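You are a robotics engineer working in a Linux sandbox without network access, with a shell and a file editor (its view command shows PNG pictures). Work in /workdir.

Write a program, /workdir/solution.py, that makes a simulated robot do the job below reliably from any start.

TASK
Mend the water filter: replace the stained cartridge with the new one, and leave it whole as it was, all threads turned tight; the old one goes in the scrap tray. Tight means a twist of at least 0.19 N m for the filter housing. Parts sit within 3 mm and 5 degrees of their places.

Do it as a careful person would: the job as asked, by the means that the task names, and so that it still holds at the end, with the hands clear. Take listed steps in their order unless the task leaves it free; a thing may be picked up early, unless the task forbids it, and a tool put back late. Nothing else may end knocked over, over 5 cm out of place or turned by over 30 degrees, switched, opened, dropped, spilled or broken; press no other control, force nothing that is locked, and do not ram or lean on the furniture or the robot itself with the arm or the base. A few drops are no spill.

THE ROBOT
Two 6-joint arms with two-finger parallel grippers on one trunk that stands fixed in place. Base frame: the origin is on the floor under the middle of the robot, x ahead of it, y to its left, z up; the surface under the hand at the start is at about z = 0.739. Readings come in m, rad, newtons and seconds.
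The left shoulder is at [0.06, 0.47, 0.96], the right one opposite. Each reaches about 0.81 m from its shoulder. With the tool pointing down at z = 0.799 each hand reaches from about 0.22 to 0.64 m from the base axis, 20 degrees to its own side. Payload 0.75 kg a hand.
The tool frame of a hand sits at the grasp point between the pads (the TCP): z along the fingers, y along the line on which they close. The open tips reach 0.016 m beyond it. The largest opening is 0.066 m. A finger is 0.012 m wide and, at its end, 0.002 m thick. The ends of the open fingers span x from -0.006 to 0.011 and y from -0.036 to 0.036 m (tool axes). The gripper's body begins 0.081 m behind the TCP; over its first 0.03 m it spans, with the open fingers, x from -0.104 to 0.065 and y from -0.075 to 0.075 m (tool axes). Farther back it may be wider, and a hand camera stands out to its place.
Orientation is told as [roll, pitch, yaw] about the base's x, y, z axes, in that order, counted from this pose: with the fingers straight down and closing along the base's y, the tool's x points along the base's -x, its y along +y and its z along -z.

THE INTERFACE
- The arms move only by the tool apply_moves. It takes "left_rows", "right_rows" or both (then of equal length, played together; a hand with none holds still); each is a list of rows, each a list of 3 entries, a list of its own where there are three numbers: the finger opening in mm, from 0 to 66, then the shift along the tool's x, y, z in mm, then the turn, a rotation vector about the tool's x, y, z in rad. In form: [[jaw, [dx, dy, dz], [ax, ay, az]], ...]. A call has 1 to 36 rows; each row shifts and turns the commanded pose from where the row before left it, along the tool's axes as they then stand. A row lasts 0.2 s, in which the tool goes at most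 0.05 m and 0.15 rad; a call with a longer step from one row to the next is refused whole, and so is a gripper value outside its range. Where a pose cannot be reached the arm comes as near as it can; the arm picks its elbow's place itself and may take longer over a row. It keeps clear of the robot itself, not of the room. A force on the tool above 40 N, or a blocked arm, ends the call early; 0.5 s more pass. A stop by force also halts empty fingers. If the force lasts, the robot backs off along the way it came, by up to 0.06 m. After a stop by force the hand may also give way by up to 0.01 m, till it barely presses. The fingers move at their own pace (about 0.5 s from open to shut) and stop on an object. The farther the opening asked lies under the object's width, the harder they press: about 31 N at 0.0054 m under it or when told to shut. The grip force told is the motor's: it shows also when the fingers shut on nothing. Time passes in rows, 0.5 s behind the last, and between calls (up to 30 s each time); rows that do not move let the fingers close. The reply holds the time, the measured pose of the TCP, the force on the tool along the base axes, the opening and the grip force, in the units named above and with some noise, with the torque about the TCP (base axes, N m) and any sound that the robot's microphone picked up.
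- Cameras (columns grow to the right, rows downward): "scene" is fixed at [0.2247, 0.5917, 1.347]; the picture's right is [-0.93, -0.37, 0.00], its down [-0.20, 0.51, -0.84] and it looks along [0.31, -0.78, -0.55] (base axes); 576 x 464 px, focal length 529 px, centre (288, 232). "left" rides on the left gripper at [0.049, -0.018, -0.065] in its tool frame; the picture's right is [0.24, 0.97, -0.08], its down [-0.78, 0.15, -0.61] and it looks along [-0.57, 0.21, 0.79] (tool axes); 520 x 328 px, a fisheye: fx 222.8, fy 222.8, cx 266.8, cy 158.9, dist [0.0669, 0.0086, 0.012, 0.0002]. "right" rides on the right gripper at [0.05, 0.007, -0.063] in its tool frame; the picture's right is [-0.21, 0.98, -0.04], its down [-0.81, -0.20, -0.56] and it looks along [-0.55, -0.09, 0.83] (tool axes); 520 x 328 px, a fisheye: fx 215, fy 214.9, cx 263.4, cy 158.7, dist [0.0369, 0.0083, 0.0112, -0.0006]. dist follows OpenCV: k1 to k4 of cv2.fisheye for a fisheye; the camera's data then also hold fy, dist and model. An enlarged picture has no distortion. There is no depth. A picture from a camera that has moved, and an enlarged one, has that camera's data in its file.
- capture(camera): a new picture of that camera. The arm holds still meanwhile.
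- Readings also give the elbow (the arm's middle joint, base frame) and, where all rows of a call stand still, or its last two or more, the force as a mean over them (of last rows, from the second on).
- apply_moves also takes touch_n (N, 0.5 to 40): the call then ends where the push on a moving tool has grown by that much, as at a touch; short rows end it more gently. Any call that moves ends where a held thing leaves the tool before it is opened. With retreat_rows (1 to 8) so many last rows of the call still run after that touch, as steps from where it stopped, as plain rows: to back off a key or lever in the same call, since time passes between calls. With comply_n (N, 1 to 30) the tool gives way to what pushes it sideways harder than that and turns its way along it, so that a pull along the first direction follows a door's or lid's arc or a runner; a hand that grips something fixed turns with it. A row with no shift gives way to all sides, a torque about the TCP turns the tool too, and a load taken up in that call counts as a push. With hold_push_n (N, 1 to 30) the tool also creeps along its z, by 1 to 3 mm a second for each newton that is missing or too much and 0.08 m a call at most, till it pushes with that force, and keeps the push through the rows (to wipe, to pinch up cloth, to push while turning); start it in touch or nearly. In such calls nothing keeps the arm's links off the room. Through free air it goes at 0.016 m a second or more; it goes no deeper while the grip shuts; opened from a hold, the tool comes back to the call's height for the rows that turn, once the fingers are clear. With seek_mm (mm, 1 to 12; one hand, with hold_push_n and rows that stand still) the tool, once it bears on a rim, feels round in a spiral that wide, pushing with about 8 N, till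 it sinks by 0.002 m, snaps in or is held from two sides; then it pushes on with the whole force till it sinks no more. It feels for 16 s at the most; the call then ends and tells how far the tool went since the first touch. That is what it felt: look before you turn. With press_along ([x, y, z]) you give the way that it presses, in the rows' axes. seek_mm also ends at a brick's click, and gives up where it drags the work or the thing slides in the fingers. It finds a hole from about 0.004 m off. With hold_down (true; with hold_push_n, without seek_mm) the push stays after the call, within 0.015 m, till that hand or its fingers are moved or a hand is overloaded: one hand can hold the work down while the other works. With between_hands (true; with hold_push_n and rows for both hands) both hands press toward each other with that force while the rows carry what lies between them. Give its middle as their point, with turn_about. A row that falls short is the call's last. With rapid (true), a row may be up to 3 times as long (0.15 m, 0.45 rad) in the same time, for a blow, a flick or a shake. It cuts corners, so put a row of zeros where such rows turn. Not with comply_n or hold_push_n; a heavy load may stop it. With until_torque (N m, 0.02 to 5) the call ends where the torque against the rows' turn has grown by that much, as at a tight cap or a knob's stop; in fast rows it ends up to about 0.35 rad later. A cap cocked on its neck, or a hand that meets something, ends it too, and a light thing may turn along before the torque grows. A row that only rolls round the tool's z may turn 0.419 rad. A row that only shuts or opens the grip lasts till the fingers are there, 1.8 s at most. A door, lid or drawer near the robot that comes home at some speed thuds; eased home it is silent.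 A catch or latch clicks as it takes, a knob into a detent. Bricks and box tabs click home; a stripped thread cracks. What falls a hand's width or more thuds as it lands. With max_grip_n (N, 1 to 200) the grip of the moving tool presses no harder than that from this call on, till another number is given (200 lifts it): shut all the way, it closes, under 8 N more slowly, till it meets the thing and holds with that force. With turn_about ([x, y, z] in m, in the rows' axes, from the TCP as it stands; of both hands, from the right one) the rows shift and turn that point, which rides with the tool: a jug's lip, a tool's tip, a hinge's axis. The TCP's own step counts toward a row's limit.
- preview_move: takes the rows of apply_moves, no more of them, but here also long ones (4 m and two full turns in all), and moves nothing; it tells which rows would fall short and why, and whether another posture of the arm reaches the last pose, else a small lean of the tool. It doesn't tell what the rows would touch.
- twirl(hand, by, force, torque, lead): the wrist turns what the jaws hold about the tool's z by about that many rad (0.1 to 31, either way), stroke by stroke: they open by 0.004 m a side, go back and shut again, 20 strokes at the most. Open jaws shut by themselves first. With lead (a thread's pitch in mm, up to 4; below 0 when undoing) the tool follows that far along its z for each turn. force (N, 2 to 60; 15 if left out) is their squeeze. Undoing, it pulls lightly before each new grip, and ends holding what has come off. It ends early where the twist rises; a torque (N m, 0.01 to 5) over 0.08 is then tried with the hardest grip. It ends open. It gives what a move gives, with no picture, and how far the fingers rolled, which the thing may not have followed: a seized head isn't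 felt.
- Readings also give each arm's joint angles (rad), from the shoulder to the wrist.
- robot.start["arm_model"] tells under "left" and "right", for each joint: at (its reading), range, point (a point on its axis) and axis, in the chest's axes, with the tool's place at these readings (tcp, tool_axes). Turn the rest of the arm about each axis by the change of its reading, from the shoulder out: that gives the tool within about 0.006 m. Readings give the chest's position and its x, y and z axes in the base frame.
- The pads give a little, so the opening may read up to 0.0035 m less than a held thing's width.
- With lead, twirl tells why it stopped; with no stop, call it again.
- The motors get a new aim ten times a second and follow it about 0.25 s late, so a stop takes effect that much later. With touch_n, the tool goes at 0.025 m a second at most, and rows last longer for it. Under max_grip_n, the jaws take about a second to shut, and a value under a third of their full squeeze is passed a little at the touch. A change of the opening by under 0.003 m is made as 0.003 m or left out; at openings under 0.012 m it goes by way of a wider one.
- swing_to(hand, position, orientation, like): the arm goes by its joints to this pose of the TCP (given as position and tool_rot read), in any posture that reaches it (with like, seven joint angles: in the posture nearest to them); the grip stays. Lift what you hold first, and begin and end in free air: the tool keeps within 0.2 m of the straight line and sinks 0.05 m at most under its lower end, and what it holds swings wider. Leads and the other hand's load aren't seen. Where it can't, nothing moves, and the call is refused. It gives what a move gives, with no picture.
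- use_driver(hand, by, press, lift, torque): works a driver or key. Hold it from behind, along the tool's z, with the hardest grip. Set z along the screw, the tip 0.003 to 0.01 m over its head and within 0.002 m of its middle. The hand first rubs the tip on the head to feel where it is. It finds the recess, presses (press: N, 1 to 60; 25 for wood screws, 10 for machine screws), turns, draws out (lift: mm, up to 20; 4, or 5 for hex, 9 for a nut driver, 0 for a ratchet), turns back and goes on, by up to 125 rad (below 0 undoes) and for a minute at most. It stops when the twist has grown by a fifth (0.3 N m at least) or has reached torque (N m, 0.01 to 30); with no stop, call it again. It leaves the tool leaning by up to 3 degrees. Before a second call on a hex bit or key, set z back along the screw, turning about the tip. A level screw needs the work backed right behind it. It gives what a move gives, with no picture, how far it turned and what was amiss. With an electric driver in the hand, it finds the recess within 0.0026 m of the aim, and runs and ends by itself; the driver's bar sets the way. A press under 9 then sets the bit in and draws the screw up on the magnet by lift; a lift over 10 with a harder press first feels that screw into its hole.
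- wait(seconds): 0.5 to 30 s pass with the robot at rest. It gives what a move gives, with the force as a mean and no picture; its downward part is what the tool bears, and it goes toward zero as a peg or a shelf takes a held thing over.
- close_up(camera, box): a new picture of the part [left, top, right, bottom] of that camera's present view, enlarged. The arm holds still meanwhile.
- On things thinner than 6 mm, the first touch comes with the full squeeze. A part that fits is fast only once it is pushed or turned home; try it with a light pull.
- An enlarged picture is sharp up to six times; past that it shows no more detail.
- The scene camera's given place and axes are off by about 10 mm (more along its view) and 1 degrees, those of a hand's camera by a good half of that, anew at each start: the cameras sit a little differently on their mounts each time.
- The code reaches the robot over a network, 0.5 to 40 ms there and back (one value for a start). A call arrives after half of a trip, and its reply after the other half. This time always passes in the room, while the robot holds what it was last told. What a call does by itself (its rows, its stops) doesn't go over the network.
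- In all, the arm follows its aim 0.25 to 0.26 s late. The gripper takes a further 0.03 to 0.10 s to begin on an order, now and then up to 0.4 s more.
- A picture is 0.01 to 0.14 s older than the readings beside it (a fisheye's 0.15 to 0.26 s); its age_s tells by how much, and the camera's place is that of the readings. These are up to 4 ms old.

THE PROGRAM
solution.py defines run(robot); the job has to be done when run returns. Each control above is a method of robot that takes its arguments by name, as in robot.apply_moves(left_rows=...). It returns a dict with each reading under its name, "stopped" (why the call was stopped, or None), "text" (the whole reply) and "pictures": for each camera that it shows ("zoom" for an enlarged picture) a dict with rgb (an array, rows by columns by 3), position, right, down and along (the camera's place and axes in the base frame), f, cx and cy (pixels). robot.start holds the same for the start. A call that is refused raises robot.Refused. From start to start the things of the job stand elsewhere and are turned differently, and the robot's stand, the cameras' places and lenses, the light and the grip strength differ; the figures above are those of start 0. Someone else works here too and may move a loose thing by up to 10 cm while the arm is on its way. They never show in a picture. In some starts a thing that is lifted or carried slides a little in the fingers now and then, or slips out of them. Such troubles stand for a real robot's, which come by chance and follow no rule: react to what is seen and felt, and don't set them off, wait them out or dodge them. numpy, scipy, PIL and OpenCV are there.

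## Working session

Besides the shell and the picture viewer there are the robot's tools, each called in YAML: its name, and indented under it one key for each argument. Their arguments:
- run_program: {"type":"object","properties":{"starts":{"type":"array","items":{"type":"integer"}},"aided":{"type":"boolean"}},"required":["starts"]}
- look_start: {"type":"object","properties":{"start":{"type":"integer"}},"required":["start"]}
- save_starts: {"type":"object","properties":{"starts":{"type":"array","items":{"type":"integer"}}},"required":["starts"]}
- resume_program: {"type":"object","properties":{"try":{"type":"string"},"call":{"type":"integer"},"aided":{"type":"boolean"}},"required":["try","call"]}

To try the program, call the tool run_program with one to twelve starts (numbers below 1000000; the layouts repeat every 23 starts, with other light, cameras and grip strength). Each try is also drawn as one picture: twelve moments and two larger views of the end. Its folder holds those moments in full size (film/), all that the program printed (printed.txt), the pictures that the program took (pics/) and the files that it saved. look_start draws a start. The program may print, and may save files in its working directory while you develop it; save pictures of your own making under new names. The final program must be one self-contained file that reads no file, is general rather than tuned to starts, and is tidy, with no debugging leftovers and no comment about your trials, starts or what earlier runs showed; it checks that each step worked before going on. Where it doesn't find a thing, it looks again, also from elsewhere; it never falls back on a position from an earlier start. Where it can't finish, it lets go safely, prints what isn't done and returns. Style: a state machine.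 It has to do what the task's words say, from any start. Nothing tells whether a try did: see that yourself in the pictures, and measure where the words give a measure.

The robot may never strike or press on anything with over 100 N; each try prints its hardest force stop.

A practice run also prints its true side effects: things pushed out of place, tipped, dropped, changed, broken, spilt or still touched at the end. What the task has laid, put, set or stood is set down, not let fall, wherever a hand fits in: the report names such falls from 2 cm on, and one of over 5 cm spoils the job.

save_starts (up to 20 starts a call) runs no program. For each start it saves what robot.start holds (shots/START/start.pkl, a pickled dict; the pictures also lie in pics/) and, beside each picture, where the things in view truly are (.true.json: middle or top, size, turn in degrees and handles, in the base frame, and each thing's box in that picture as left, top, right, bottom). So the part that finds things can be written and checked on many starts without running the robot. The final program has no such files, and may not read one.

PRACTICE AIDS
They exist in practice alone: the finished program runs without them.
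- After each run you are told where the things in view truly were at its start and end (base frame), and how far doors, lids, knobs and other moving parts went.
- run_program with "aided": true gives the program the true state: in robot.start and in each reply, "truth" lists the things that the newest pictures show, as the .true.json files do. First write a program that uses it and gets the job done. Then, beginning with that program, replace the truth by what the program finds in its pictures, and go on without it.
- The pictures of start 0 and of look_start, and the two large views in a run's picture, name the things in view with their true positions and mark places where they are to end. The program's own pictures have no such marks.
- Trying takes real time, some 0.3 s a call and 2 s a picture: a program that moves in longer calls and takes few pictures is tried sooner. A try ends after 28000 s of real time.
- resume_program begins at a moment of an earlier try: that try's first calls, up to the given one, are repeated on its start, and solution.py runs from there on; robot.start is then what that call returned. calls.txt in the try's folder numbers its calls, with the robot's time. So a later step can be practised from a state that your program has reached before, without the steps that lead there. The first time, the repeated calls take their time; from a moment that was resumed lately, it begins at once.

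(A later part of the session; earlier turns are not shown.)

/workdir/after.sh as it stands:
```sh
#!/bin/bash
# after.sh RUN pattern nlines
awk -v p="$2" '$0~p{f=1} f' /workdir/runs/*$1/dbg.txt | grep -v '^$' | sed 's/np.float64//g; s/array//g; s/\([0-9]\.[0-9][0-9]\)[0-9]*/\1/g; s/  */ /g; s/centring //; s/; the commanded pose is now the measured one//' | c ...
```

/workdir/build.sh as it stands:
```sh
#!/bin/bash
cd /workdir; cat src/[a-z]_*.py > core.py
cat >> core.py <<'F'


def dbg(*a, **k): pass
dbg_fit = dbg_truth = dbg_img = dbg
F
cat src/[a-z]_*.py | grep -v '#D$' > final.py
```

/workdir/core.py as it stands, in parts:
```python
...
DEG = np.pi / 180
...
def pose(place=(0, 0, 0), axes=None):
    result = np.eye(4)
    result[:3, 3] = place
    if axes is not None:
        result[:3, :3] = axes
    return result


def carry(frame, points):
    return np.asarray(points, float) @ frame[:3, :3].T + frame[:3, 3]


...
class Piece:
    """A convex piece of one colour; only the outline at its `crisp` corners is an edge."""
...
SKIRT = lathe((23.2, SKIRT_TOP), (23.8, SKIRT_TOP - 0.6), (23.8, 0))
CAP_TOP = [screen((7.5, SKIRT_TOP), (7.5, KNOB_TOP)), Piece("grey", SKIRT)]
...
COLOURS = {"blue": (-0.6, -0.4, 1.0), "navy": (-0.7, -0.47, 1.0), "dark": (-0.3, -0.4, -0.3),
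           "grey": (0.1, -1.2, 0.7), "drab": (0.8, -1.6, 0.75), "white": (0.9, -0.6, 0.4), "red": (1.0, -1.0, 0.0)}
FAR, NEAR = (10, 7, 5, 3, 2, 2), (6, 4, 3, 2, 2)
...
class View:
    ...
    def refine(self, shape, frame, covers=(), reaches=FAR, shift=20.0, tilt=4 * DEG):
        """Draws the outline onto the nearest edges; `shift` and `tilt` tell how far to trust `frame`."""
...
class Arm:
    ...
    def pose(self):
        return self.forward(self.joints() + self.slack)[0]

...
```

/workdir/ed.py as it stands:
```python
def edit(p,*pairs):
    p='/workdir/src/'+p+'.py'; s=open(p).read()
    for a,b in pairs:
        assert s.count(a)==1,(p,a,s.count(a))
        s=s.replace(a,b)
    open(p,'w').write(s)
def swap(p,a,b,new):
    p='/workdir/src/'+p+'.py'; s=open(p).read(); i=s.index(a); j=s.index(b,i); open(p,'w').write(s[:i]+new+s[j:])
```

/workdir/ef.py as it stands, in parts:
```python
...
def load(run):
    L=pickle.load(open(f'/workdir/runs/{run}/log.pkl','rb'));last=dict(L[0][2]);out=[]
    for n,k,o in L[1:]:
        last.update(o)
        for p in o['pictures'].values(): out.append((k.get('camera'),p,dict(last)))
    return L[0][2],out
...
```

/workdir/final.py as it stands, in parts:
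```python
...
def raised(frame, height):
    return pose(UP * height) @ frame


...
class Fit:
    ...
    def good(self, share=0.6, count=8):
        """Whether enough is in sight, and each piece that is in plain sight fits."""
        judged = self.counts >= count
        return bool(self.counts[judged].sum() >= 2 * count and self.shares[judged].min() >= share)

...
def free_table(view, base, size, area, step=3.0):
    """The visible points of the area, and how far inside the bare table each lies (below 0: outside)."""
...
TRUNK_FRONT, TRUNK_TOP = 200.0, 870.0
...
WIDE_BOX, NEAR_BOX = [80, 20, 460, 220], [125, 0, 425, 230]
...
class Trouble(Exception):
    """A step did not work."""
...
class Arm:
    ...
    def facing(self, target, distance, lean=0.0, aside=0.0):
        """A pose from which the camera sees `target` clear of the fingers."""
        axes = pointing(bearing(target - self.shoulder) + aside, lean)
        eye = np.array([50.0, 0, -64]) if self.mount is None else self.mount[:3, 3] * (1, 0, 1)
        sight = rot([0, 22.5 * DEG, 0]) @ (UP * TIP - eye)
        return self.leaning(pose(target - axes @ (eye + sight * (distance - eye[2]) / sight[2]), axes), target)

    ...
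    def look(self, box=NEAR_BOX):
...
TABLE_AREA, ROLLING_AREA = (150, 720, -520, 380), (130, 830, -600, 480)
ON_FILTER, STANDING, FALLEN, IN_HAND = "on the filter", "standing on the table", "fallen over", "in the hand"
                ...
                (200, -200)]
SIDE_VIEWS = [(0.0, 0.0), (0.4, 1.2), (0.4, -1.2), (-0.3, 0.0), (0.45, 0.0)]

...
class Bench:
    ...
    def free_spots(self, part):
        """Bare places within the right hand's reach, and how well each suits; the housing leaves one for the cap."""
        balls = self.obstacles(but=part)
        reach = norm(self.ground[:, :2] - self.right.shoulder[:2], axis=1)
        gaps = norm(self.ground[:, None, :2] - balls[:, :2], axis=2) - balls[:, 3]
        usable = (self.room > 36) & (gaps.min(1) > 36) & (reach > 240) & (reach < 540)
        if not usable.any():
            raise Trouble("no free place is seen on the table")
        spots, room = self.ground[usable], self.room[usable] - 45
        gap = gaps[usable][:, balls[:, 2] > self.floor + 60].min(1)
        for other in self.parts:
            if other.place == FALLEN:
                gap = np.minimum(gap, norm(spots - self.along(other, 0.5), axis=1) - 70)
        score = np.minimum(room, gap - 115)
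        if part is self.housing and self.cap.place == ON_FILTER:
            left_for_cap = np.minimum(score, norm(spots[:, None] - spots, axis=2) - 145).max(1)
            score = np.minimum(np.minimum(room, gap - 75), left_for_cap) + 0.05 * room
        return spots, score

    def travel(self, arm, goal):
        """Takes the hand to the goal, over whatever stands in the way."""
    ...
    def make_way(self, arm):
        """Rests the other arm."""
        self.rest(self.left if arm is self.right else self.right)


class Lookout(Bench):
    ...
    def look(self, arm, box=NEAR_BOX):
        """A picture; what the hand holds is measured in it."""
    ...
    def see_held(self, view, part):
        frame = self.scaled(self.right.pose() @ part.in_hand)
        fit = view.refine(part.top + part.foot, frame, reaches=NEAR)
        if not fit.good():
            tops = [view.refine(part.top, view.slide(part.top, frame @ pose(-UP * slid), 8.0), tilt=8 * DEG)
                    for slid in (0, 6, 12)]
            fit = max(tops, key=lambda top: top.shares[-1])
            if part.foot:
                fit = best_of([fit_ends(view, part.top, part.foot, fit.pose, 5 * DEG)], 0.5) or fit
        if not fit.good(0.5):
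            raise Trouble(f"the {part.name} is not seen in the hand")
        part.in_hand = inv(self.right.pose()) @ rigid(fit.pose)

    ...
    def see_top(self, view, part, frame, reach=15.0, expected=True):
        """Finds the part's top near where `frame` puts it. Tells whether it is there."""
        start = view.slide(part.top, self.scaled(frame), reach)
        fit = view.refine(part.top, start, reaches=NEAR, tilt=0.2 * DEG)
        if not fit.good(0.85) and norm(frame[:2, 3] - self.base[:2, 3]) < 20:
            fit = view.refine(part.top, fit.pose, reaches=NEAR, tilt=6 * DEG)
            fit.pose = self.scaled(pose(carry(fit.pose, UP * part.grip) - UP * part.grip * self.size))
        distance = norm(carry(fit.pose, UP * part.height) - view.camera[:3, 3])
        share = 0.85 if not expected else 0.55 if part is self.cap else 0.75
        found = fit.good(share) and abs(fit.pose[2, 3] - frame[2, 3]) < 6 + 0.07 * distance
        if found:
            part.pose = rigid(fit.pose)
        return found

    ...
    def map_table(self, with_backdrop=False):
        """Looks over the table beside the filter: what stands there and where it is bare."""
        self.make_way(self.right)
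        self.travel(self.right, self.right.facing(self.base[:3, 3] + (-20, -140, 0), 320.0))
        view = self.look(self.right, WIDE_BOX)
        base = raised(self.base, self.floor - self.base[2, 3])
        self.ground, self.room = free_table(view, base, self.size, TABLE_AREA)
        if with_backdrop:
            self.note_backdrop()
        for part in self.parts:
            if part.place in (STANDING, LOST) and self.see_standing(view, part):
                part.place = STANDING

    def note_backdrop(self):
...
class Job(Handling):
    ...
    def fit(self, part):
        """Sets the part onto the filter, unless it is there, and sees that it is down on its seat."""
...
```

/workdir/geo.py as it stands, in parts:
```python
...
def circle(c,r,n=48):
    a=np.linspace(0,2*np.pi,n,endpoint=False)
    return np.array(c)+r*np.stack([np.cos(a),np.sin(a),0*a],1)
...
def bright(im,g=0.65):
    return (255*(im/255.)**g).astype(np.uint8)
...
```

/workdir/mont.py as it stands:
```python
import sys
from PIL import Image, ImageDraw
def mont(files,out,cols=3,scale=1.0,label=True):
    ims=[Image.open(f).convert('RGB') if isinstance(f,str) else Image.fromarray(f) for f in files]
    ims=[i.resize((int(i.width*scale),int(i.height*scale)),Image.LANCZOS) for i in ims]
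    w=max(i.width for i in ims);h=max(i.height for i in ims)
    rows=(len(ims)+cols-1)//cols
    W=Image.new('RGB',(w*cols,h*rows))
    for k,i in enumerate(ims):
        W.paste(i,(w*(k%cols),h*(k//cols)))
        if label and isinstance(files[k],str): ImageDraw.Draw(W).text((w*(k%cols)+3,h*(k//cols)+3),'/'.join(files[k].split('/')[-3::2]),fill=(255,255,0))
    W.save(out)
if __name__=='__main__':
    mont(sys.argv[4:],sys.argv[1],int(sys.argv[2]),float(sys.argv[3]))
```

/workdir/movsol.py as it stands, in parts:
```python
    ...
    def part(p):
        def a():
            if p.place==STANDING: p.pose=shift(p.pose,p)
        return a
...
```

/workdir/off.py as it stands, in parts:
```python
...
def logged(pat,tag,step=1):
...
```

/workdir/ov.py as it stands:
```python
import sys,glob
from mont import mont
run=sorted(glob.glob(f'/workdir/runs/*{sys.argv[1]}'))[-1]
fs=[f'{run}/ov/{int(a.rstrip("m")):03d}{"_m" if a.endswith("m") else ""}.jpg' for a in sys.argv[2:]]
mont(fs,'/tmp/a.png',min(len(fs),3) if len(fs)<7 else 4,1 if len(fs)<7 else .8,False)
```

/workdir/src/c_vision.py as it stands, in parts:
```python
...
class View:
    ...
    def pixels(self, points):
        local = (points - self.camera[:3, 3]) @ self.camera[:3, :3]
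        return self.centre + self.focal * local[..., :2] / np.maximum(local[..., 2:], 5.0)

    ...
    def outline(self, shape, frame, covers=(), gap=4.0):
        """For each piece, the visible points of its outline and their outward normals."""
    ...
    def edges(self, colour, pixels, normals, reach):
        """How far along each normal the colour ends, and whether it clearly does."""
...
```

View /workdir/runs/039_start276/film.png

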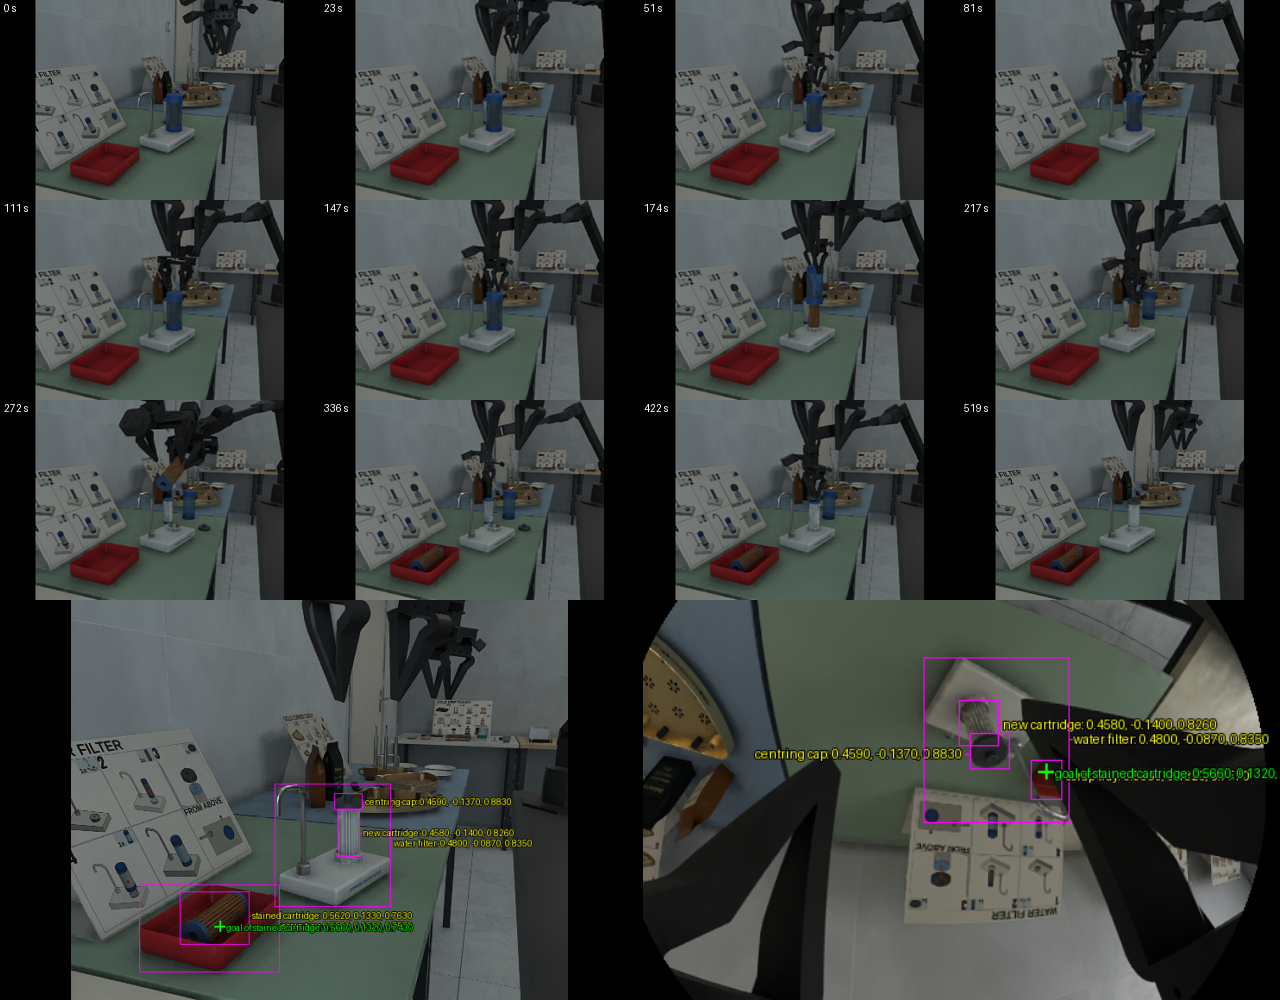

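```bash
cd /workdir && ./after.sh 039_start263 "== fit_cap" 48 130 | grep -v "pic .* cap \[ *[0-9][0-9][0-9]"; python ov.py 039_start263 $(./after.sh 039_start263 "== fit_cap" 60 | grep "top cap" | awk '{print $2}' | uniq | head -3)
```

```text
== fit_cap 389.1
 pic 68 top capFalse [0. 0.04] [ 0 97] 
 pic 68 top capFalse [0. 0.67] [ 0 143] 
 pic 68 top capFalse [0. 0.28] [ 0 40] 
 pic 68 top capFalse [0. 0.38] [ 0 40] 
 pic 68 top capFalse [0. 0.23] [ 0 40] 
 pic 68 top capFalse [0. 0.06] [ 0 135] 
Trouble the cap is not seen where it was
== recover 393.6
== search 399.4
 pic 69 cap candidate [0.88] [48] 
 pic 69 cap candidate [0.69] [48] 
 pic 69 cap candidate NONE
 pic 69 cap candidate [0.67] [48] 
found cap standing on the table (([ 487.8 , -255.61, 764.6 ]), ([0., 0., 1.]))
== fit_cap 424.9
 pic 75 top capFalse [0. 0.52] [ 0 86] 
 pic 75 top capFalse [0. 0.53] [ 0 86] 
 pic 75 top capFalse [0. 0.28] [ 0 39] 
 pic 75 top capFalse [0. 0.12] [ 0 40] 
 pic 75 top capFalse [0. 0.36] [ 0 39] 
 pic 75 top capFalse [0. 0.14] [ 0 85] 
Trouble the cap is not seen where it was
== recover 443.8
== search 449.6
 pic 76 cap candidate [0.94] [48] 
 pic 76 cap candidate [0.67] [48] 
 pic 76 cap candidate [0.69] [48] 
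found cap standing on the table (([ 487.44, -256.23, 764.36]), ([0., 0., 1.]))
== fit_cap 474.2
 pic 82 top capTrue [0. 0.57] [ 0 86] 
 grasp miss [ 2.25 -1.64 -24.91] [-0.01 0.02 1.18]
 pic 83 top capTrue [0. 0.71] [ 0 100] 
 grasp miss [ 0.75 -0.17 -1.45] [-0.18 -0.09 0.12]
 pic 84 held cap [0. 0.88] [ 0 90] 
 pic 85 held cap [0. 0.72] [ 0 90] 
 pic 85 filter [1. 0. 1.] [ 3 0 116] 
 pic 86 held cap [0. 0.72] [ 0 89] 
```

View /tmp/a.png

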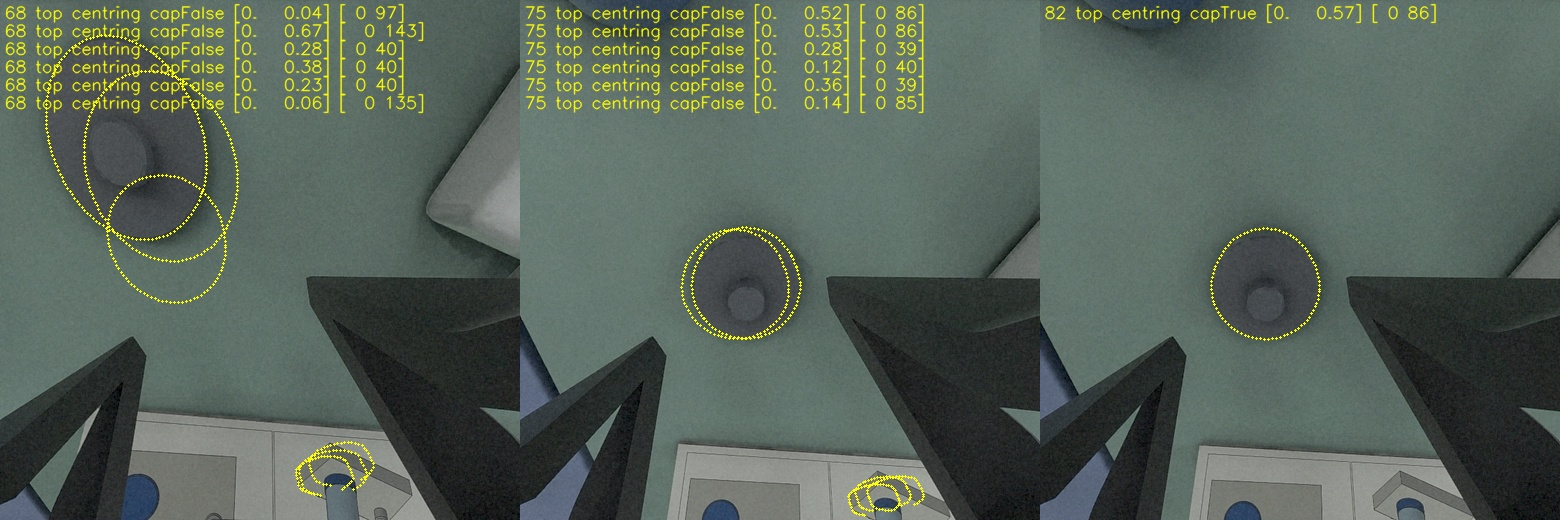

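```bash
cd /workdir && grep "^spot" runs/039_start263/dbg.txt; cat > t9.py <<'E'
from off import *
import core
D=[]
for d,n,t,shape,frame,v in logged('0[23]*','top centring capTrue|held centring cap'):
    L=v.refine(shape,frame,reaches=(2,),tilt=.2*DEG).shares[-1]
    v._layers={}; v.rgb=v.rgb.astype(np.uint8)
    D.append((L,d,n,t,frame,v))
print(len(D)); D.sort(key=first)
print([(round(x[0],2),x[1][9:],x[2],x[3][:3]) for x in D[:25]])
pickle.dump(D[:120]+D[120::15],open('caps.pkl','wb'))
E
python t9.py | sed 's/np.float64//g'; cat > t10.py <<'E'
from off import *
import core
D=pickle.load(open('caps.pkl','rb'))
core.COLOURS.update(c1=(0.6,-1.8,1.0),c2=(1.2,-2.4,1.15),c3=(0.9,-2.4,1.5))
R=[]
for L,d,n,t,frame,v in D:
    v.rgb=v.rgb.astype(np.float32); row=[]
    for c in ('grey','drab','c1','c2','c3','dark'):
        sh=[CAP_TOP[0],Piece(c,SKIRT)]
        f=v.refine(sh,frame,reaches=NEAR,tilt=.2*DEG); row.append((f.shares[-1],*(f.pose[:3,3]-frame[:3,3])))
    R.append(row); v._layers={}
R=np.array(R)
print(np.percentile(R[:,:,0],(0,5,25,50),axis=0))
for k in range(1,6): print(k,np.percentile(R[:,[0,k],0].max(1),(0,5,25,50)), R[:,k,1:].mean(0),R[:,k,1:].std(0))
E
python t10.py
```

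```text
spot housing [ 378.   -304.    754.97]
spot centring cap [ 534.   -220.    754.97]
1821
[((0.15), '279', 241, 'top'), ((0.34), '279', 251, 'top'), ((0.39), '279', 252, 'top'), ((0.41), '279', 244, 'top'), ((0.43), '279', 249, 'top'), ((0.44), '279', 236, 'top'), ((0.47), '279', 243, 'top'), ((0.49), '279', 235, 'top'), ((0.53), '279', 233, 'top'), ((0.55), '144', 63, 'top'), ((0.57), '162', 42, 'hel'), ((0.57), '162', 43, 'hel'), ((0.57), '263', 82, 'top'), ((0.59), '234', 76, 'hel'), ((0.59), '234', 77, 'hel'), ((0.6), '144', 61, 'top'), ((0.61), '124', 44, 'hel'), ((0.61), '263', 46, 'top'), ((0.61), '94', 37, 'hel'), ((0.61), '195', 91, 'hel'), ((0.62), '94', 38, 'hel'), ((0.62), '230', 80, 'hel'), ((0.62), '234', 44, 'hel'), ((0.62), '215', 83, 'hel'), ((0.62), '230', 81, 'hel')]
[[0.37 0.2  0.37 0.15 0.21 0.33]
 [0.57 0.3  0.61 0.3  0.31 0.47]
 [0.67 0.5  0.69 0.53 0.51 0.67]
 [0.7  0.6  0.74 0.62 0.59 0.77]]
1 [0.37 0.61 0.68 0.73] [-0.13 -0.19  0.21] [0.83 0.96 3.84]
2 [0.37 0.61 0.69 0.74] [-0.11 -0.13  0.23] [0.55 0.83 3.24]
3 [0.37 0.61 0.68 0.73] [-0.18 -0.16  0.29] [0.76 0.96 3.67]
4 [0.37 0.59 0.68 0.72] [-0.21 -0.16  0.32] [0.7  0.92 3.83]
5 [0.39 0.58 0.69 0.79] [-0.07 -0.05 -0.12] [0.5  0.51 1.47]
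```

```bash
cd /workdir && cat > t11.py <<'E'
from off import *
D=pickle.load(open('caps.pkl','rb')); ims=[];seen=set()
for L,d,n,t,frame,v in D:
    if '279' in d or (d,t[:3]) in seen: continue
    seen.add((d,t[:3])); v.rgb=v.rgb.astype(np.float32)
    pts,nr=v.outline(CAP_TOP,frame)[1]; px=v.pixels(carry(frame,pts)); off,cl=v.edges('grey',px,nr,3)
    im=cv2.resize(bright(v.rgb),None,fx=2,fy=2,interpolation=cv2.INTER_CUBIC)
    for p,o,c,m in zip(px,off,cl,nr): cv2.circle(im,tuple((2*(p+4*m)+.5).astype(int)),2,(0,255,0) if c and abs(o)<1 else (255,0,0) if not c else (255,255,0) if o>0 else (0,255,255),-1)
    c=(2*px.mean(0)).astype(int); im=cv2.getRectSubPix(im,(340,340),(float(c[0]),float(c[1])))
    cv2.putText(im,f'{d[9:]} {n} {t[:4]} {L:.2f}',(3,15),0,.55,(255,255,0)); ims.append(im)
    if len(ims)==8: break
cv2.imwrite('/tmp/a.png',np.vstack([np.hstack(ims[k:k+4]) for k in (0,4)])[...,::-1])
E
python t11.py
```

```text
(no output)
```

View /tmp/a.png

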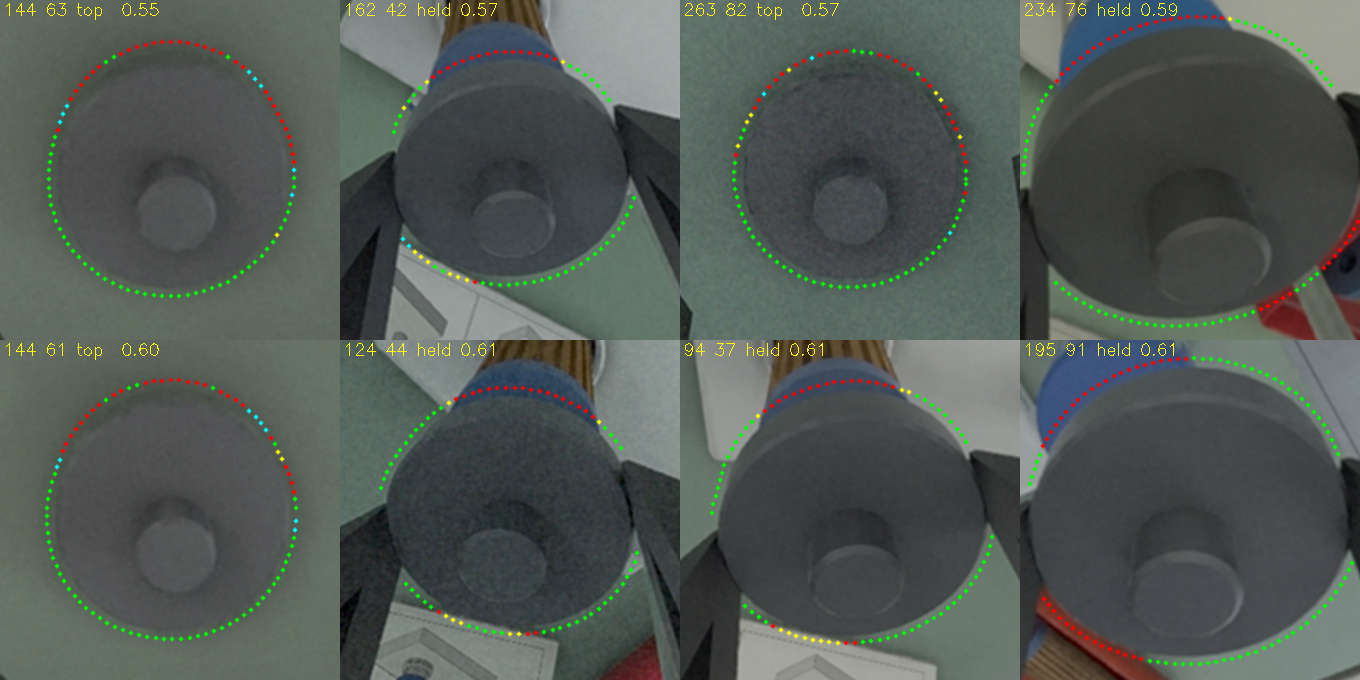

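```bash
cd /workdir && python - <<'E'
from ed import *
edit('f_cell',
('''        share = 0.85 if not expected else 0.55 if part is self.cap else 0.75
''','''        share = 0.85 if not expected else 0.75 if part is not self.cap else 0.45 if part.place == STANDING else 0.55
'''),
('''        if not fit.good(0.5):
            raise Trouble(f"the {part.name} is not seen in the hand")''','''        if not fit.good(0.45):
            raise Trouble(f"the {part.name} is not seen in the hand")'''),
('''(reach > 240) & (reach < 540)
''','''(reach > 240) & (reach < 540)
        usable &= self.ground[:, 0] > TRUNK_FRONT + 90
'''),
('''        self.make_way(self.right)
        self.travel(self.right, self.right.facing(self.base[:3, 3] + (-20, -140, 0), 320.0))
        view = self.look(self.right, WIDE_BOX)
        base = raised(self.base, self.floor - self.base[2, 3])
        self.ground, self.room = free_table(view, base, self.size, TABLE_AREA)
''','''        self.make_way(self.right)
        base, maps = raised(self.base, self.floor - self.base[2, 3]), []
        for shift in TABLE_VIEWS:
            self.travel(self.right, self.right.facing(base[:3, 3] + shift, 320.0))
            view = self.look(self.right, WIDE_BOX)
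            ground, room = free_table(view, base, self.size, TABLE_AREA)
            maps.append(((room > 36).sum(), view, ground, room))
            if maps[-1][0] > 120:
                break
        _, view, self.ground, self.room = max(maps, key=first)
'''),
('''SIDE_VIEWS =''','''TABLE_VIEWS = [(-20, -140, 0), (20, -210, 0), (-70, -70, 0)]
SIDE_VIEWS ='''))
E
./build.sh; grep -n "def map_table" -A24 final.py | tail -9
```

```text
1240-                part.place = STANDING
1241-
1242-    def note_backdrop(self):
1243-        """Takes what is not bare table to rise steeply behind the filter, and fences off the bench on the right."""
1244-        behind = (self.room < -35) & (self.ground[:, 0] > self.base[0, 3] + 70)
1245-        slope = self.ground[behind][::3] + np.outer(np.minimum(-1.4 * self.room[behind][::3], 250), UP)
1246-        bare = self.ground[self.room > 0, :2]
1247-        posts = np.mgrid[280:720:25, -700:self.base[1, 3] - 220:20].T.reshape(-1, 2)
1248-        posts = posts[within(bare, posts + (0, 75), 0) & ~within(bare, posts, 30)]
```

run_program:
  starts: [279,284,285,286,287,299,300,301,302,303,304,305]

```text
start 279: the program ran to its end; ended at 583 s after 452 calls; force stops 0; side effects: none; picture: runs/040_start279/film.png
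truly, at the start (base frame, m): new cartridge middle [0.281, -0.221, 0.786], turned -78.0 degrees; centring cap middle [0.371, -0.132, 0.876], turned -92.0 degrees; filter housing middle [0.371, -0.132, 0.831], turned -92.0 degrees; stained cartridge middle [0.371, -0.132, 0.819], turned -92.0 degrees; scrap top [0.489, 0.16, 0.737], turned -81.0 degrees; water filter middle [0.381, -0.073, 0.828], turned -92.0 degrees; scrap tray middle [0.489, 0.16, 0.751], turned -81.0 degrees; leaflet middle [0.613, -0.211, 0.858], turned -88.0 degrees
truly, at the end (base frame, m): new cartridge middle [0.371, -0.132, 0.819], turned -80.0 degrees; centring cap middle [0.37, -0.131, 0.876], turned -92.0 degrees; filter housing middle [0.371, -0.132, 0.831], turned -122.0 degrees; stained cartridge middle [0.475, 0.155, 0.756], turned 9.0 degrees; scrap top [0.489, 0.16, 0.737], turned -81.0 degrees; water filter middle [0.381, -0.073, 0.828], turned -92.0 degrees; scrap tray middle [0.489, 0.16, 0.751], turned -81.0 degrees; top nut middle [0.456, 0.4, 0.741], turned -82.0 degrees; leaflet middle [0.613, -0.211, 0.858], turned -88.0 degrees; thrust collar middle [0.378, 0.448, 0.738], turned -84.0 degrees; sample bag middle [0.481, -0.574, 0.821]
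The housing is tightened with 0.36 N m.
The filter is mended and the stained cartridge is in the scrap tray.

start 284: the program ran to its end; ended at 627 s after 489 calls; force stops 0; side effects: none; picture: runs/040_start284/film.png
truly, at the start (base frame, m): new cartridge middle [0.425, -0.164, 0.782], turned -61.0 degrees; filter housing middle [0.426, -0.069, 0.825], turned -107.0 degrees; stained cartridge middle [0.426, -0.069, 0.814], turned -107.0 degrees; scrap top [0.539, 0.22, 0.734], turned -95.0 degrees; water filter middle [0.451, -0.017, 0.822], turned -107.0 degrees; scrap tray middle [0.539, 0.22, 0.748], turned -95.0 degrees; leaflet middle [0.727, 0.033, 0.863], turned -88.0 degrees; sample bag middle [0.62, -0.496, 0.814]
truly, at the end (base frame, m): new cartridge middle [0.425, -0.069, 0.814], turned -53.0 degrees; filter housing middle [0.425, -0.069, 0.825], turned 167.0 degrees; stained cartridge middle [0.538, 0.223, 0.753], turned -5.0 degrees; scrap top [0.539, 0.22, 0.734], turned -95.0 degrees; scrap tray middle [0.539, 0.22, 0.748], turned -95.0 degrees; water filter middle [0.45, -0.017, 0.822], turned -107.0 degrees; top nut middle [0.425, 0.493, 0.74], turned -91.0 degrees
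The housing is tightened with 0.38 N m.
The filter is mended and the stained cartridge is in the scrap tray.

start 285: the program ran to its end; ended at 595 s after 445 calls; force stops 0; side effects: none; picture: runs/040_start285/film.png
truly, at the start (base frame, m): new cartridge middle [0.44, -0.335, 0.794], turned 145.0 degrees; filter housing middle [0.447, -0.127, 0.839], turned -110.0 degrees; stained cartridge middle [0.447, -0.127, 0.827], turned -110.0 degrees; scrap top [0.628, 0.116, 0.744], turned -100.0 degrees; water filter middle [0.475, -0.074, 0.836], turned -110.0 degrees
truly, at the end (base frame, m): new cartridge middle [0.449, -0.128, 0.827], turned 168.0 degrees; filter housing middle [0.449, -0.128, 0.839], turned 115.0 degrees; stained cartridge middle [0.615, 0.12, 0.764], turned -10.0 degrees; scrap top [0.622, 0.119, 0.744], turned -100.0 degrees; water filter middle [0.476, -0.074, 0.836], turned -109.0 degrees
The housing is tightened with 0.36 N m.
The filter is mended and the stained cartridge is in the scrap tray.

start 286: the program ran to its end; ended at 488 s after 259 calls; force stops 0; side effects: none; picture: runs/040_start286/film.png
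truly, at the start (base frame, m): new cartridge middle [0.284, -0.213, 0.808], turned 32.0 degrees; filter housing middle [0.431, -0.064, 0.858], turned -99.0 degrees; stained cartridge middle [0.431, -0.064, 0.845], turned -99.0 degrees; scrap top [0.56, 0.241, 0.753], turned -102.0 degrees; water filter middle [0.45, -0.001, 0.854], turned -99.0 degrees; scrap tray middle [0.56, 0.241, 0.766], turned -102.0 degrees
truly, at the end (base frame, m): new cartridge middle [0.284, -0.208, 0.808], turned 34.0 degrees; centring cap middle [0.43, -0.065, 0.907], turned -95.0 degrees; filter housing middle [0.284, -0.271, 0.781], turned 111.0 degrees; stained cartridge middle [0.431, -0.065, 0.845], turned -99.0 degrees; scrap top [0.56, 0.241, 0.753], turned -102.0 degrees; water filter middle [0.451, -0.002, 0.854], turned -100.0 degrees; scrap tray middle [0.56, 0.241, 0.766], turned -102.0 degrees; thrust collar middle [0.402, 0.515, 0.755], turned -44.0 degrees; top nut middle [0.46, 0.528, 0.759], turned -44.0 degrees
park: the right arm was stopped: stopped in row 15 (right hand): the held thing left the tool; the commanded pose is now the measured one
take_fallen: the housing is not seen where it was
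take_fallen: the housing is not seen where it was
take_fallen: the housing is not seen where it was
take_fallen: the housing is not seen where it was
take_fallen: the housing is not seen where it was
take_fallen: the housing is not seen where it was
take_fallen: the housing is not seen where it was
take_fallen: the housing is not seen where it was
take_fallen: the housing is not seen where it was
Not done: the filter is not closed tight over the new cartridge.
Not done: the stained cartridge is not in the scrap tray.
The stained cartridge is on the filter.
The new cartridge is standing on the table.
The centring cap is on the filter.
The housing is out of sight.

start 287: the program ran to its end; ended at 641 s after 474 calls; force stops 0; side effects: none; picture: runs/040_start287/film.png
truly, at the start (base frame, m): new cartridge middle [0.482, -0.308, 0.79], turned 85.0 degrees; filter housing middle [0.434, -0.108, 0.836], turned -100.0 degrees; stained cartridge middle [0.434, -0.108, 0.824], turned -100.0 degrees; scrap top [0.529, 0.176, 0.74], turned -83.0 degrees; water filter middle [0.452, -0.049, 0.833], turned -100.0 degrees; scrap tray middle [0.529, 0.176, 0.753], turned -83.0 degrees
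truly, at the end (base frame, m): new cartridge middle [0.434, -0.108, 0.824], turned 108.0 degrees; filter housing middle [0.434, -0.108, 0.836], turned 4.0 degrees; stained cartridge middle [0.526, 0.172, 0.76], turned 7.0 degrees; scrap top [0.529, 0.176, 0.74], turned -83.0 degrees; scrap tray middle [0.529, 0.176, 0.753], turned -83.0 degrees; water filter middle [0.452, -0.049, 0.833], turned -100.0 degrees; top nut middle [0.468, 0.424, 0.746], turned -122.0 degrees; thrust collar middle [0.462, 0.515, 0.742], turned -46.0 degrees
The housing is tightened with 0.36 N m.
The filter is mended and the stained cartridge is in the scrap tray.

start 299: the program ran to its end; ended at 556 s after 438 calls; force stops 0; side effects: none; picture: runs/040_start299/film.png
truly, at the start (base frame, m): new cartridge middle [0.537, -0.31, 0.793], turned -6.0 degrees; filter housing middle [0.458, -0.142, 0.838], turned -104.0 degrees; stained cartridge middle [0.458, -0.142, 0.826], turned -104.0 degrees; scrap top [0.566, 0.132, 0.743], turned -92.0 degrees; water filter middle [0.481, -0.087, 0.835], turned -104.0 degrees; scrap tray middle [0.566, 0.132, 0.757], turned -92.0 degrees
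truly, at the end (base frame, m): new cartridge middle [0.458, -0.143, 0.826], turned 14.0 degrees; filter housing middle [0.458, -0.143, 0.838], turned 134.0 degrees; stained cartridge middle [0.566, 0.131, 0.763], turned -1.0 degrees; scrap top [0.566, 0.132, 0.743], turned -92.0 degrees; water filter middle [0.481, -0.088, 0.835], turned -105.0 degrees; scrap tray middle [0.566, 0.132, 0.757], turned -92.0 degrees; ring burr middle [0.433, 0.535, 0.75], turned -41.0 degrees
The housing is tightened with 0.36 N m.
The filter is mended and the stained cartridge is in the scrap tray.

start 300: the program ran to its end; ended at 602 s after 453 calls; force stops 0; side effects: none; picture: runs/040_start300/film.png
truly, at the start (base frame, m): new cartridge middle [0.459, -0.2, 0.796], turned -101.0 degrees; filter housing middle [0.463, -0.072, 0.842], turned -92.0 degrees; stained cartridge middle [0.463, -0.072, 0.83], turned -92.0 degrees; scrap top [0.447, 0.217, 0.746], turned -90.0 degrees; water filter middle [0.474, -0.012, 0.839], turned -92.0 degrees; scrap tray middle [0.447, 0.217, 0.76], turned -90.0 degrees; sample bag middle [0.568, -0.51, 0.827]; leaflet middle [0.735, -0.042, 0.864], turned -95.0 degrees
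truly, at the end (base frame, m): new cartridge middle [0.461, -0.074, 0.83], turned -91.0 degrees; filter housing middle [0.461, -0.074, 0.842], turned 89.0 degrees; stained cartridge middle [0.435, 0.213, 0.766], turned 0.0 degrees; scrap top [0.447, 0.217, 0.746], turned -90.0 degrees; scrap tray middle [0.447, 0.217, 0.76], turned -90.0 degrees; top nut middle [0.439, 0.468, 0.751], turned -78.0 degrees; water filter middle [0.473, -0.013, 0.839], turned -93.0 degrees; thrust collar middle [0.45, 0.539, 0.747], turned -39.0 degrees
The housing is tightened with 0.37 N m.
The filter is mended and the stained cartridge is in the scrap tray.

start 301: the program ran to its end; ended at 571 s after 424 calls; force stops 0; side effects: none; picture: runs/040_start301/film.png
truly, at the start (base frame, m): new cartridge middle [0.56, -0.259, 0.79], turned -85.0 degrees; filter housing middle [0.45, -0.116, 0.835], turned -67.0 degrees; stained cartridge middle [0.45, -0.116, 0.823], turned -67.0 degrees; scrap top [0.432, 0.159, 0.741], turned -95.0 degrees; water filter middle [0.434, -0.058, 0.832], turned -67.0 degrees; scrap tray middle [0.432, 0.159, 0.755], turned -95.0 degrees; leaflet middle [0.747, -0.154, 0.872], turned -87.0 degrees; sample bag middle [0.561, -0.531, 0.816]
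truly, at the end (base frame, m): new cartridge middle [0.45, -0.116, 0.823], turned -66.0 degrees; filter housing middle [0.45, -0.116, 0.835], turned 89.0 degrees; stained cartridge middle [0.421, 0.161, 0.76], turned -4.0 degrees; scrap top [0.432, 0.159, 0.741], turned -95.0 degrees; top nut middle [0.378, 0.392, 0.746], turned -107.0 degrees; scrap tray middle [0.432, 0.159, 0.755], turned -95.0 degrees; water filter middle [0.434, -0.058, 0.832], turned -67.0 degrees; crank grip middle [0.428, 0.457, 0.756], turned -120.0 degrees; thrust collar middle [0.354, 0.514, 0.742], turned -145.0 degrees; crank middle [0.552, 0.449, 0.752], turned -89.0 degrees
The housing is tightened with 0.36 N m.
The filter is mended and the stained cartridge is in the scrap tray.

start 302: the program ran to its end; ended at 564 s after 436 calls; force stops 0; side effects: none; picture: runs/040_start302/film.png
truly, at the start (base frame, m): new cartridge middle [0.281, -0.221, 0.786], turned -78.0 degrees; filter housing middle [0.371, -0.132, 0.831], turned -92.0 degrees; stained cartridge middle [0.371, -0.132, 0.819], turned -92.0 degrees; scrap top [0.489, 0.16, 0.737], turned -81.0 degrees; water filter middle [0.381, -0.073, 0.828], turned -92.0 degrees; scrap tray middle [0.489, 0.16, 0.751], turned -81.0 degrees; leaflet middle [0.613, -0.211, 0.858], turned -88.0 degrees; top nut middle [0.456, 0.4, 0.741], turned -82.0 degrees; sample bag middle [0.481, -0.574, 0.821]
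truly, at the end (base frame, m): new cartridge middle [0.371, -0.132, 0.819], turned -80.0 degrees; filter housing middle [0.371, -0.132, 0.831], turned -123.0 degrees; stained cartridge middle [0.483, 0.157, 0.757], turned 9.0 degrees; scrap top [0.489, 0.16, 0.737], turned -81.0 degrees; water filter middle [0.381, -0.073, 0.828], turned -92.0 degrees; scrap tray middle [0.489, 0.16, 0.751], turned -81.0 degrees; top nut middle [0.456, 0.4, 0.741], turned -82.0 degrees; leaflet middle [0.613, -0.211, 0.858], turned -88.0 degrees; thrust collar middle [0.378, 0.448, 0.738], turned -84.0 degrees; crank grip middle [0.5, 0.492, 0.752], turned -98.0 degrees; sample bag middle [0.481, -0.574, 0.821]
The housing is tightened with 0.36 N m.
The filter is mended and the stained cartridge is in the scrap tray.

start 303: the program ran to its end; ended at 571 s after 438 calls; force stops 0; side effects: none; picture: runs/040_start303/film.png
truly, at the start (base frame, m): new cartridge middle [0.551, -0.317, 0.797], turned -87.0 degrees; filter housing middle [0.43, -0.136, 0.847], turned -104.0 degrees; stained cartridge middle [0.43, -0.136, 0.833], turned -104.0 degrees; scrap top [0.546, 0.155, 0.742], turned -92.0 degrees; water filter middle [0.455, -0.074, 0.843], turned -104.0 degrees; scrap tray middle [0.546, 0.155, 0.756], turned -92.0 degrees
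truly, at the end (base frame, m): new cartridge middle [0.43, -0.136, 0.833], turned -63.0 degrees; filter housing middle [0.43, -0.136, 0.847], turned 171.0 degrees; stained cartridge middle [0.54, 0.155, 0.764], turned -2.0 degrees; scrap top [0.546, 0.155, 0.742], turned -92.0 degrees; water filter middle [0.455, -0.074, 0.843], turned -104.0 degrees; scrap tray middle [0.546, 0.155, 0.756], turned -92.0 degrees; thrust collar middle [0.475, 0.477, 0.743], turned -125.0 degrees
The housing is tightened with 0.36 N m.
The filter is mended and the stained cartridge is in the scrap tray.

start 304: the program ran to its end; ended at 588 s after 447 calls; force stops 0; side effects: none; picture: runs/040_start304/film.png
truly, at the start (base frame, m): new cartridge middle [0.459, -0.221, 0.79], turned 56.0 degrees; centring cap middle [0.382, -0.095, 0.888], turned -102.0 degrees; filter housing middle [0.382, -0.095, 0.839], turned -102.0 degrees; stained cartridge middle [0.382, -0.095, 0.826], turned -102.0 degrees; scrap top [0.443, 0.188, 0.735], turned -79.0 degrees; water filter middle [0.405, -0.033, 0.835], turned -102.0 degrees; scrap tray middle [0.443, 0.188, 0.748], turned -79.0 degrees
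truly, at the end (base frame, m): new cartridge middle [0.382, -0.095, 0.826], turned 74.0 degrees; centring cap middle [0.383, -0.094, 0.888], turned -102.0 degrees; filter housing middle [0.382, -0.095, 0.839], turned 79.0 degrees; stained cartridge middle [0.435, 0.183, 0.757], turned 11.0 degrees; scrap top [0.443, 0.188, 0.735], turned -79.0 degrees; scrap tray middle [0.443, 0.188, 0.748], turned -79.0 degrees; water filter middle [0.405, -0.033, 0.835], turned -102.0 degrees; top nut middle [0.324, 0.479, 0.741], turned -67.0 degrees; sample bag middle [0.568, -0.5, 0.818]; thrust collar middle [0.321, 0.538, 0.737], turned -76.0 degrees
The housing is tightened with 0.38 N m.
The filter is mended and the stained cartridge is in the scrap tray.

start 305: the program ran to its end; ended at 561 s after 426 calls; force stops 0; side effects: none; picture: runs/040_start305/film.png
truly, at the start (base frame, m): new cartridge middle [0.42, -0.335, 0.789], turned -47.0 degrees; filter housing middle [0.458, -0.097, 0.834], turned -90.0 degrees; stained cartridge middle [0.458, -0.097, 0.822], turned -90.0 degrees; scrap top [0.62, 0.221, 0.74], turned -95.0 degrees; water filter middle [0.466, -0.037, 0.831], turned -90.0 degrees
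truly, at the end (base frame, m): new cartridge middle [0.458, -0.097, 0.822], turned -26.0 degrees; filter housing middle [0.458, -0.097, 0.834], turned 163.0 degrees; stained cartridge middle [0.62, 0.218, 0.76], turned -5.0 degrees; scrap top [0.62, 0.221, 0.74], turned -95.0 degrees; water filter middle [0.466, -0.037, 0.831], turned -90.0 degrees; crank grip middle [0.526, 0.47, 0.755], turned -114.0 degrees
The housing is tightened with 0.37 N m.
The filter is mended and the stained cartridge is in the scrap tray.
```

```bash
cd /workdir && ./after.sh 040_start286 "== park" 34 170; python ov.py 040_start286 $(./after.sh 040_start286 "== search" 60 | grep " pic " | awk '{print $2}' | uniq | head -3)
```

```text
== park 181.9
 pic 33 held housing [0.97 0.9 ] [75 21] 
spot housing [ 378. -304. 753.84]
 !! call 129 187.3 ['heard: thud', 'stopped in row 15 (right hand): the held thing left the tool']
Trouble the right arm was stopped: stopped in row 15 (right hand): the held thing left the tool
== recover 187.3
dropped housing foot [ -59.94 -234.57 122.89]
== search 191.1
 pic 34 search NONE
 pic 34 lying housing [1. 1.] [30 15] 
 pic 35 lying housing [1. 1.] [43 43] 
found housing fallen over (([ 288.83, -278.96, 785.13]), ([-0.93, -0.36, -0.01]))
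== take_fallen 199.5
grips [('right', ((-122.8), True, Grip(share=0.79, yaw=None, tilt=(-0.43), lean=(-0.38), aside=(0.0), depth=6)))]
 pic 36 lying housing NONE
 pic 36 lying housing NONE
Trouble the housing is not seen where it was
== recover 212.0
== search 219.0
 pic 37 search NONE
 pic 37 lying housing [1. 1.] [29 14] 
 pic 38 lying housing [1. 1.] [43 43] 
found housing fallen over (([ 289.33, -278.53, 785.02]), ([-0.93, -0.36, -0.01]))
== take_fallen 231.9
grips [('right', ((-123.9), True, Grip(share=0.79, yaw=None, tilt=(-0.43), lean=(-0.38), aside=(0.0), depth=6)))]
 pic 39 lying housing NONE
 pic 39 lying housing NONE
Trouble the housing is not seen where it was
== recover 244.5
== search 251.6
 pic 40 search NONE
 pic 40 lying housing [1. 1.] [29 15] 
 pic 41 lying housing [1. 1.] [43 43] 
found housing fallen over (([ 289.23, -278.57, 785. ]), ([-0.93, -0.36, -0.01]))
```

View /tmp/a.png

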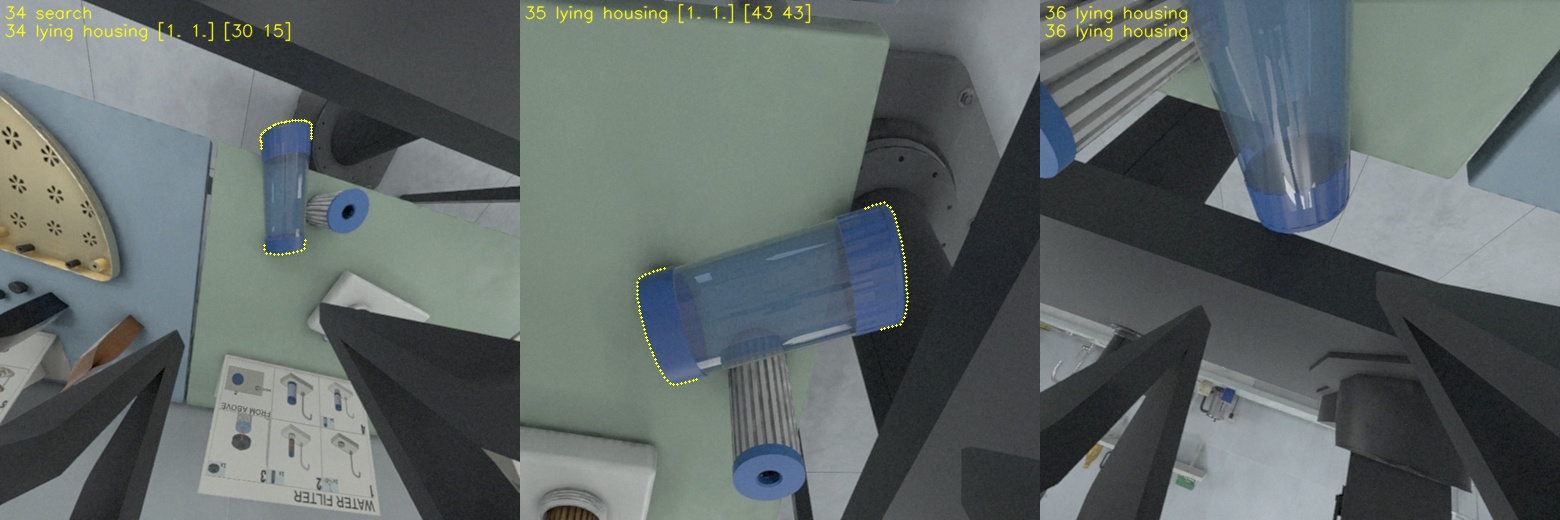

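```bash
cd /workdir && grep -h "^grips" runs/03[3-9]*/dbg.txt | grep -o "right', (np.float64([-0-9.]*" | sed 's/.*(//' | sort -n | tr '\n' ' '; echo; for s in 239 240 241 238 253 254 255 256 257 258 259 260; do echo "$((s%23)) $(grep -h '^base\|^spot' runs/038_start$s/dbg.txt | sed 's/\] .*/]/; s/\.[0-9]*//g; s/centring//' | tr '\n' ' ' | sed 's/  */ /g')"; done; sed -n '/def take_fallen/,/def recover/p' src/h_job.py
```

```text
-96.0 -64.5 -56.2 -52.0 -51.5 -51.5 -50.8 -50.4 -48.2 -46.0 -42.7 -40.7 -36.3 -32.5 -30.9 -26.2 -26.0 -24.4 -20.0 -19.9 -19.0 -18.4 -17.4 -15.6 -14.7 -14.3 -9.7 -9.0 -8.8 -8.5 -5.1 -3.9 
9 base [ 447 -135 738 ] spot housing [ 354 -256 738] spot cap [ 582 -400 738] 
10 base [435 -67 752] spot housing [ 378 -304 752] spot cap [ 534 -220 752] 
11 base [419 -90 729] spot housing [306 8 729] spot cap [ 330 -232 729] 
8 base [425 -69 731] spot housing [ 342 -280 731] spot cap [ 522 -304 731] 
0 base [ 454 -142 732] spot housing [ 462 -412 732] spot cap [ 366 -280 732] 
1 base [470 -82 742] spot housing [ 366 -304 742] spot cap [ 582 -340 742] 
2 base [ 455 -117 737] spot housing [ 318 -196 737] spot cap [ 414 -352 737] 
3 base [ 363 -127 727] spot housing [ 426 -268 727] spot cap [ 306 -388 727] 
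4 base [ 426 -128 733] spot housing [ 450 -376 733] spot cap [ 318 -268 733] 
5 base [386 -86 729] spot housing [ 522 -316 729] spot cap [ 330 -316 729] 
6 base [464 -98 732] spot housing [ 534 -268 732] spot cap [ 342 -208 732] 
7 base [ 414 -117 738 ] spot housing [ 546 -316 738] spot cap [ 330 -340 738] 
    def take_fallen(self):
        """Picks up a fallen part; what stands too near it is moved first."""
        part = next(part for part in self.parts if part.place == FALLEN)
        self.troubles += 1
        arms = [self.left, self.right] if part is self.old else [self.right]
        grips = [(arm, self.choose_grip(arm, part)) for arm in arms]
        dbg('grips', [(arm.side, grip and (round(grip[0], 1), grip[2] is part.pose, grip[3])) for arm, grip in grips]) #D
        grips = [(grip[0] + 25 * (arm is self.left), arm, *grip[2:]) for arm, grip in grips if grip]
        if grips:
            _, arm, part.pose, grip = max(grips, key=first)
            self.pick_up_fallen(arm, part, grip)
            return self.decide
        for other in self.parts:
            if other.place == STANDING and norm((other.pose[:3, 3] - self.along(part, 0.5))[:2]) < 110:
                self.map_table()
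                self.pick_up(other)
                return self.park
        part.place = GIVEN_UP
        return self.decide

    def recover(self):
```

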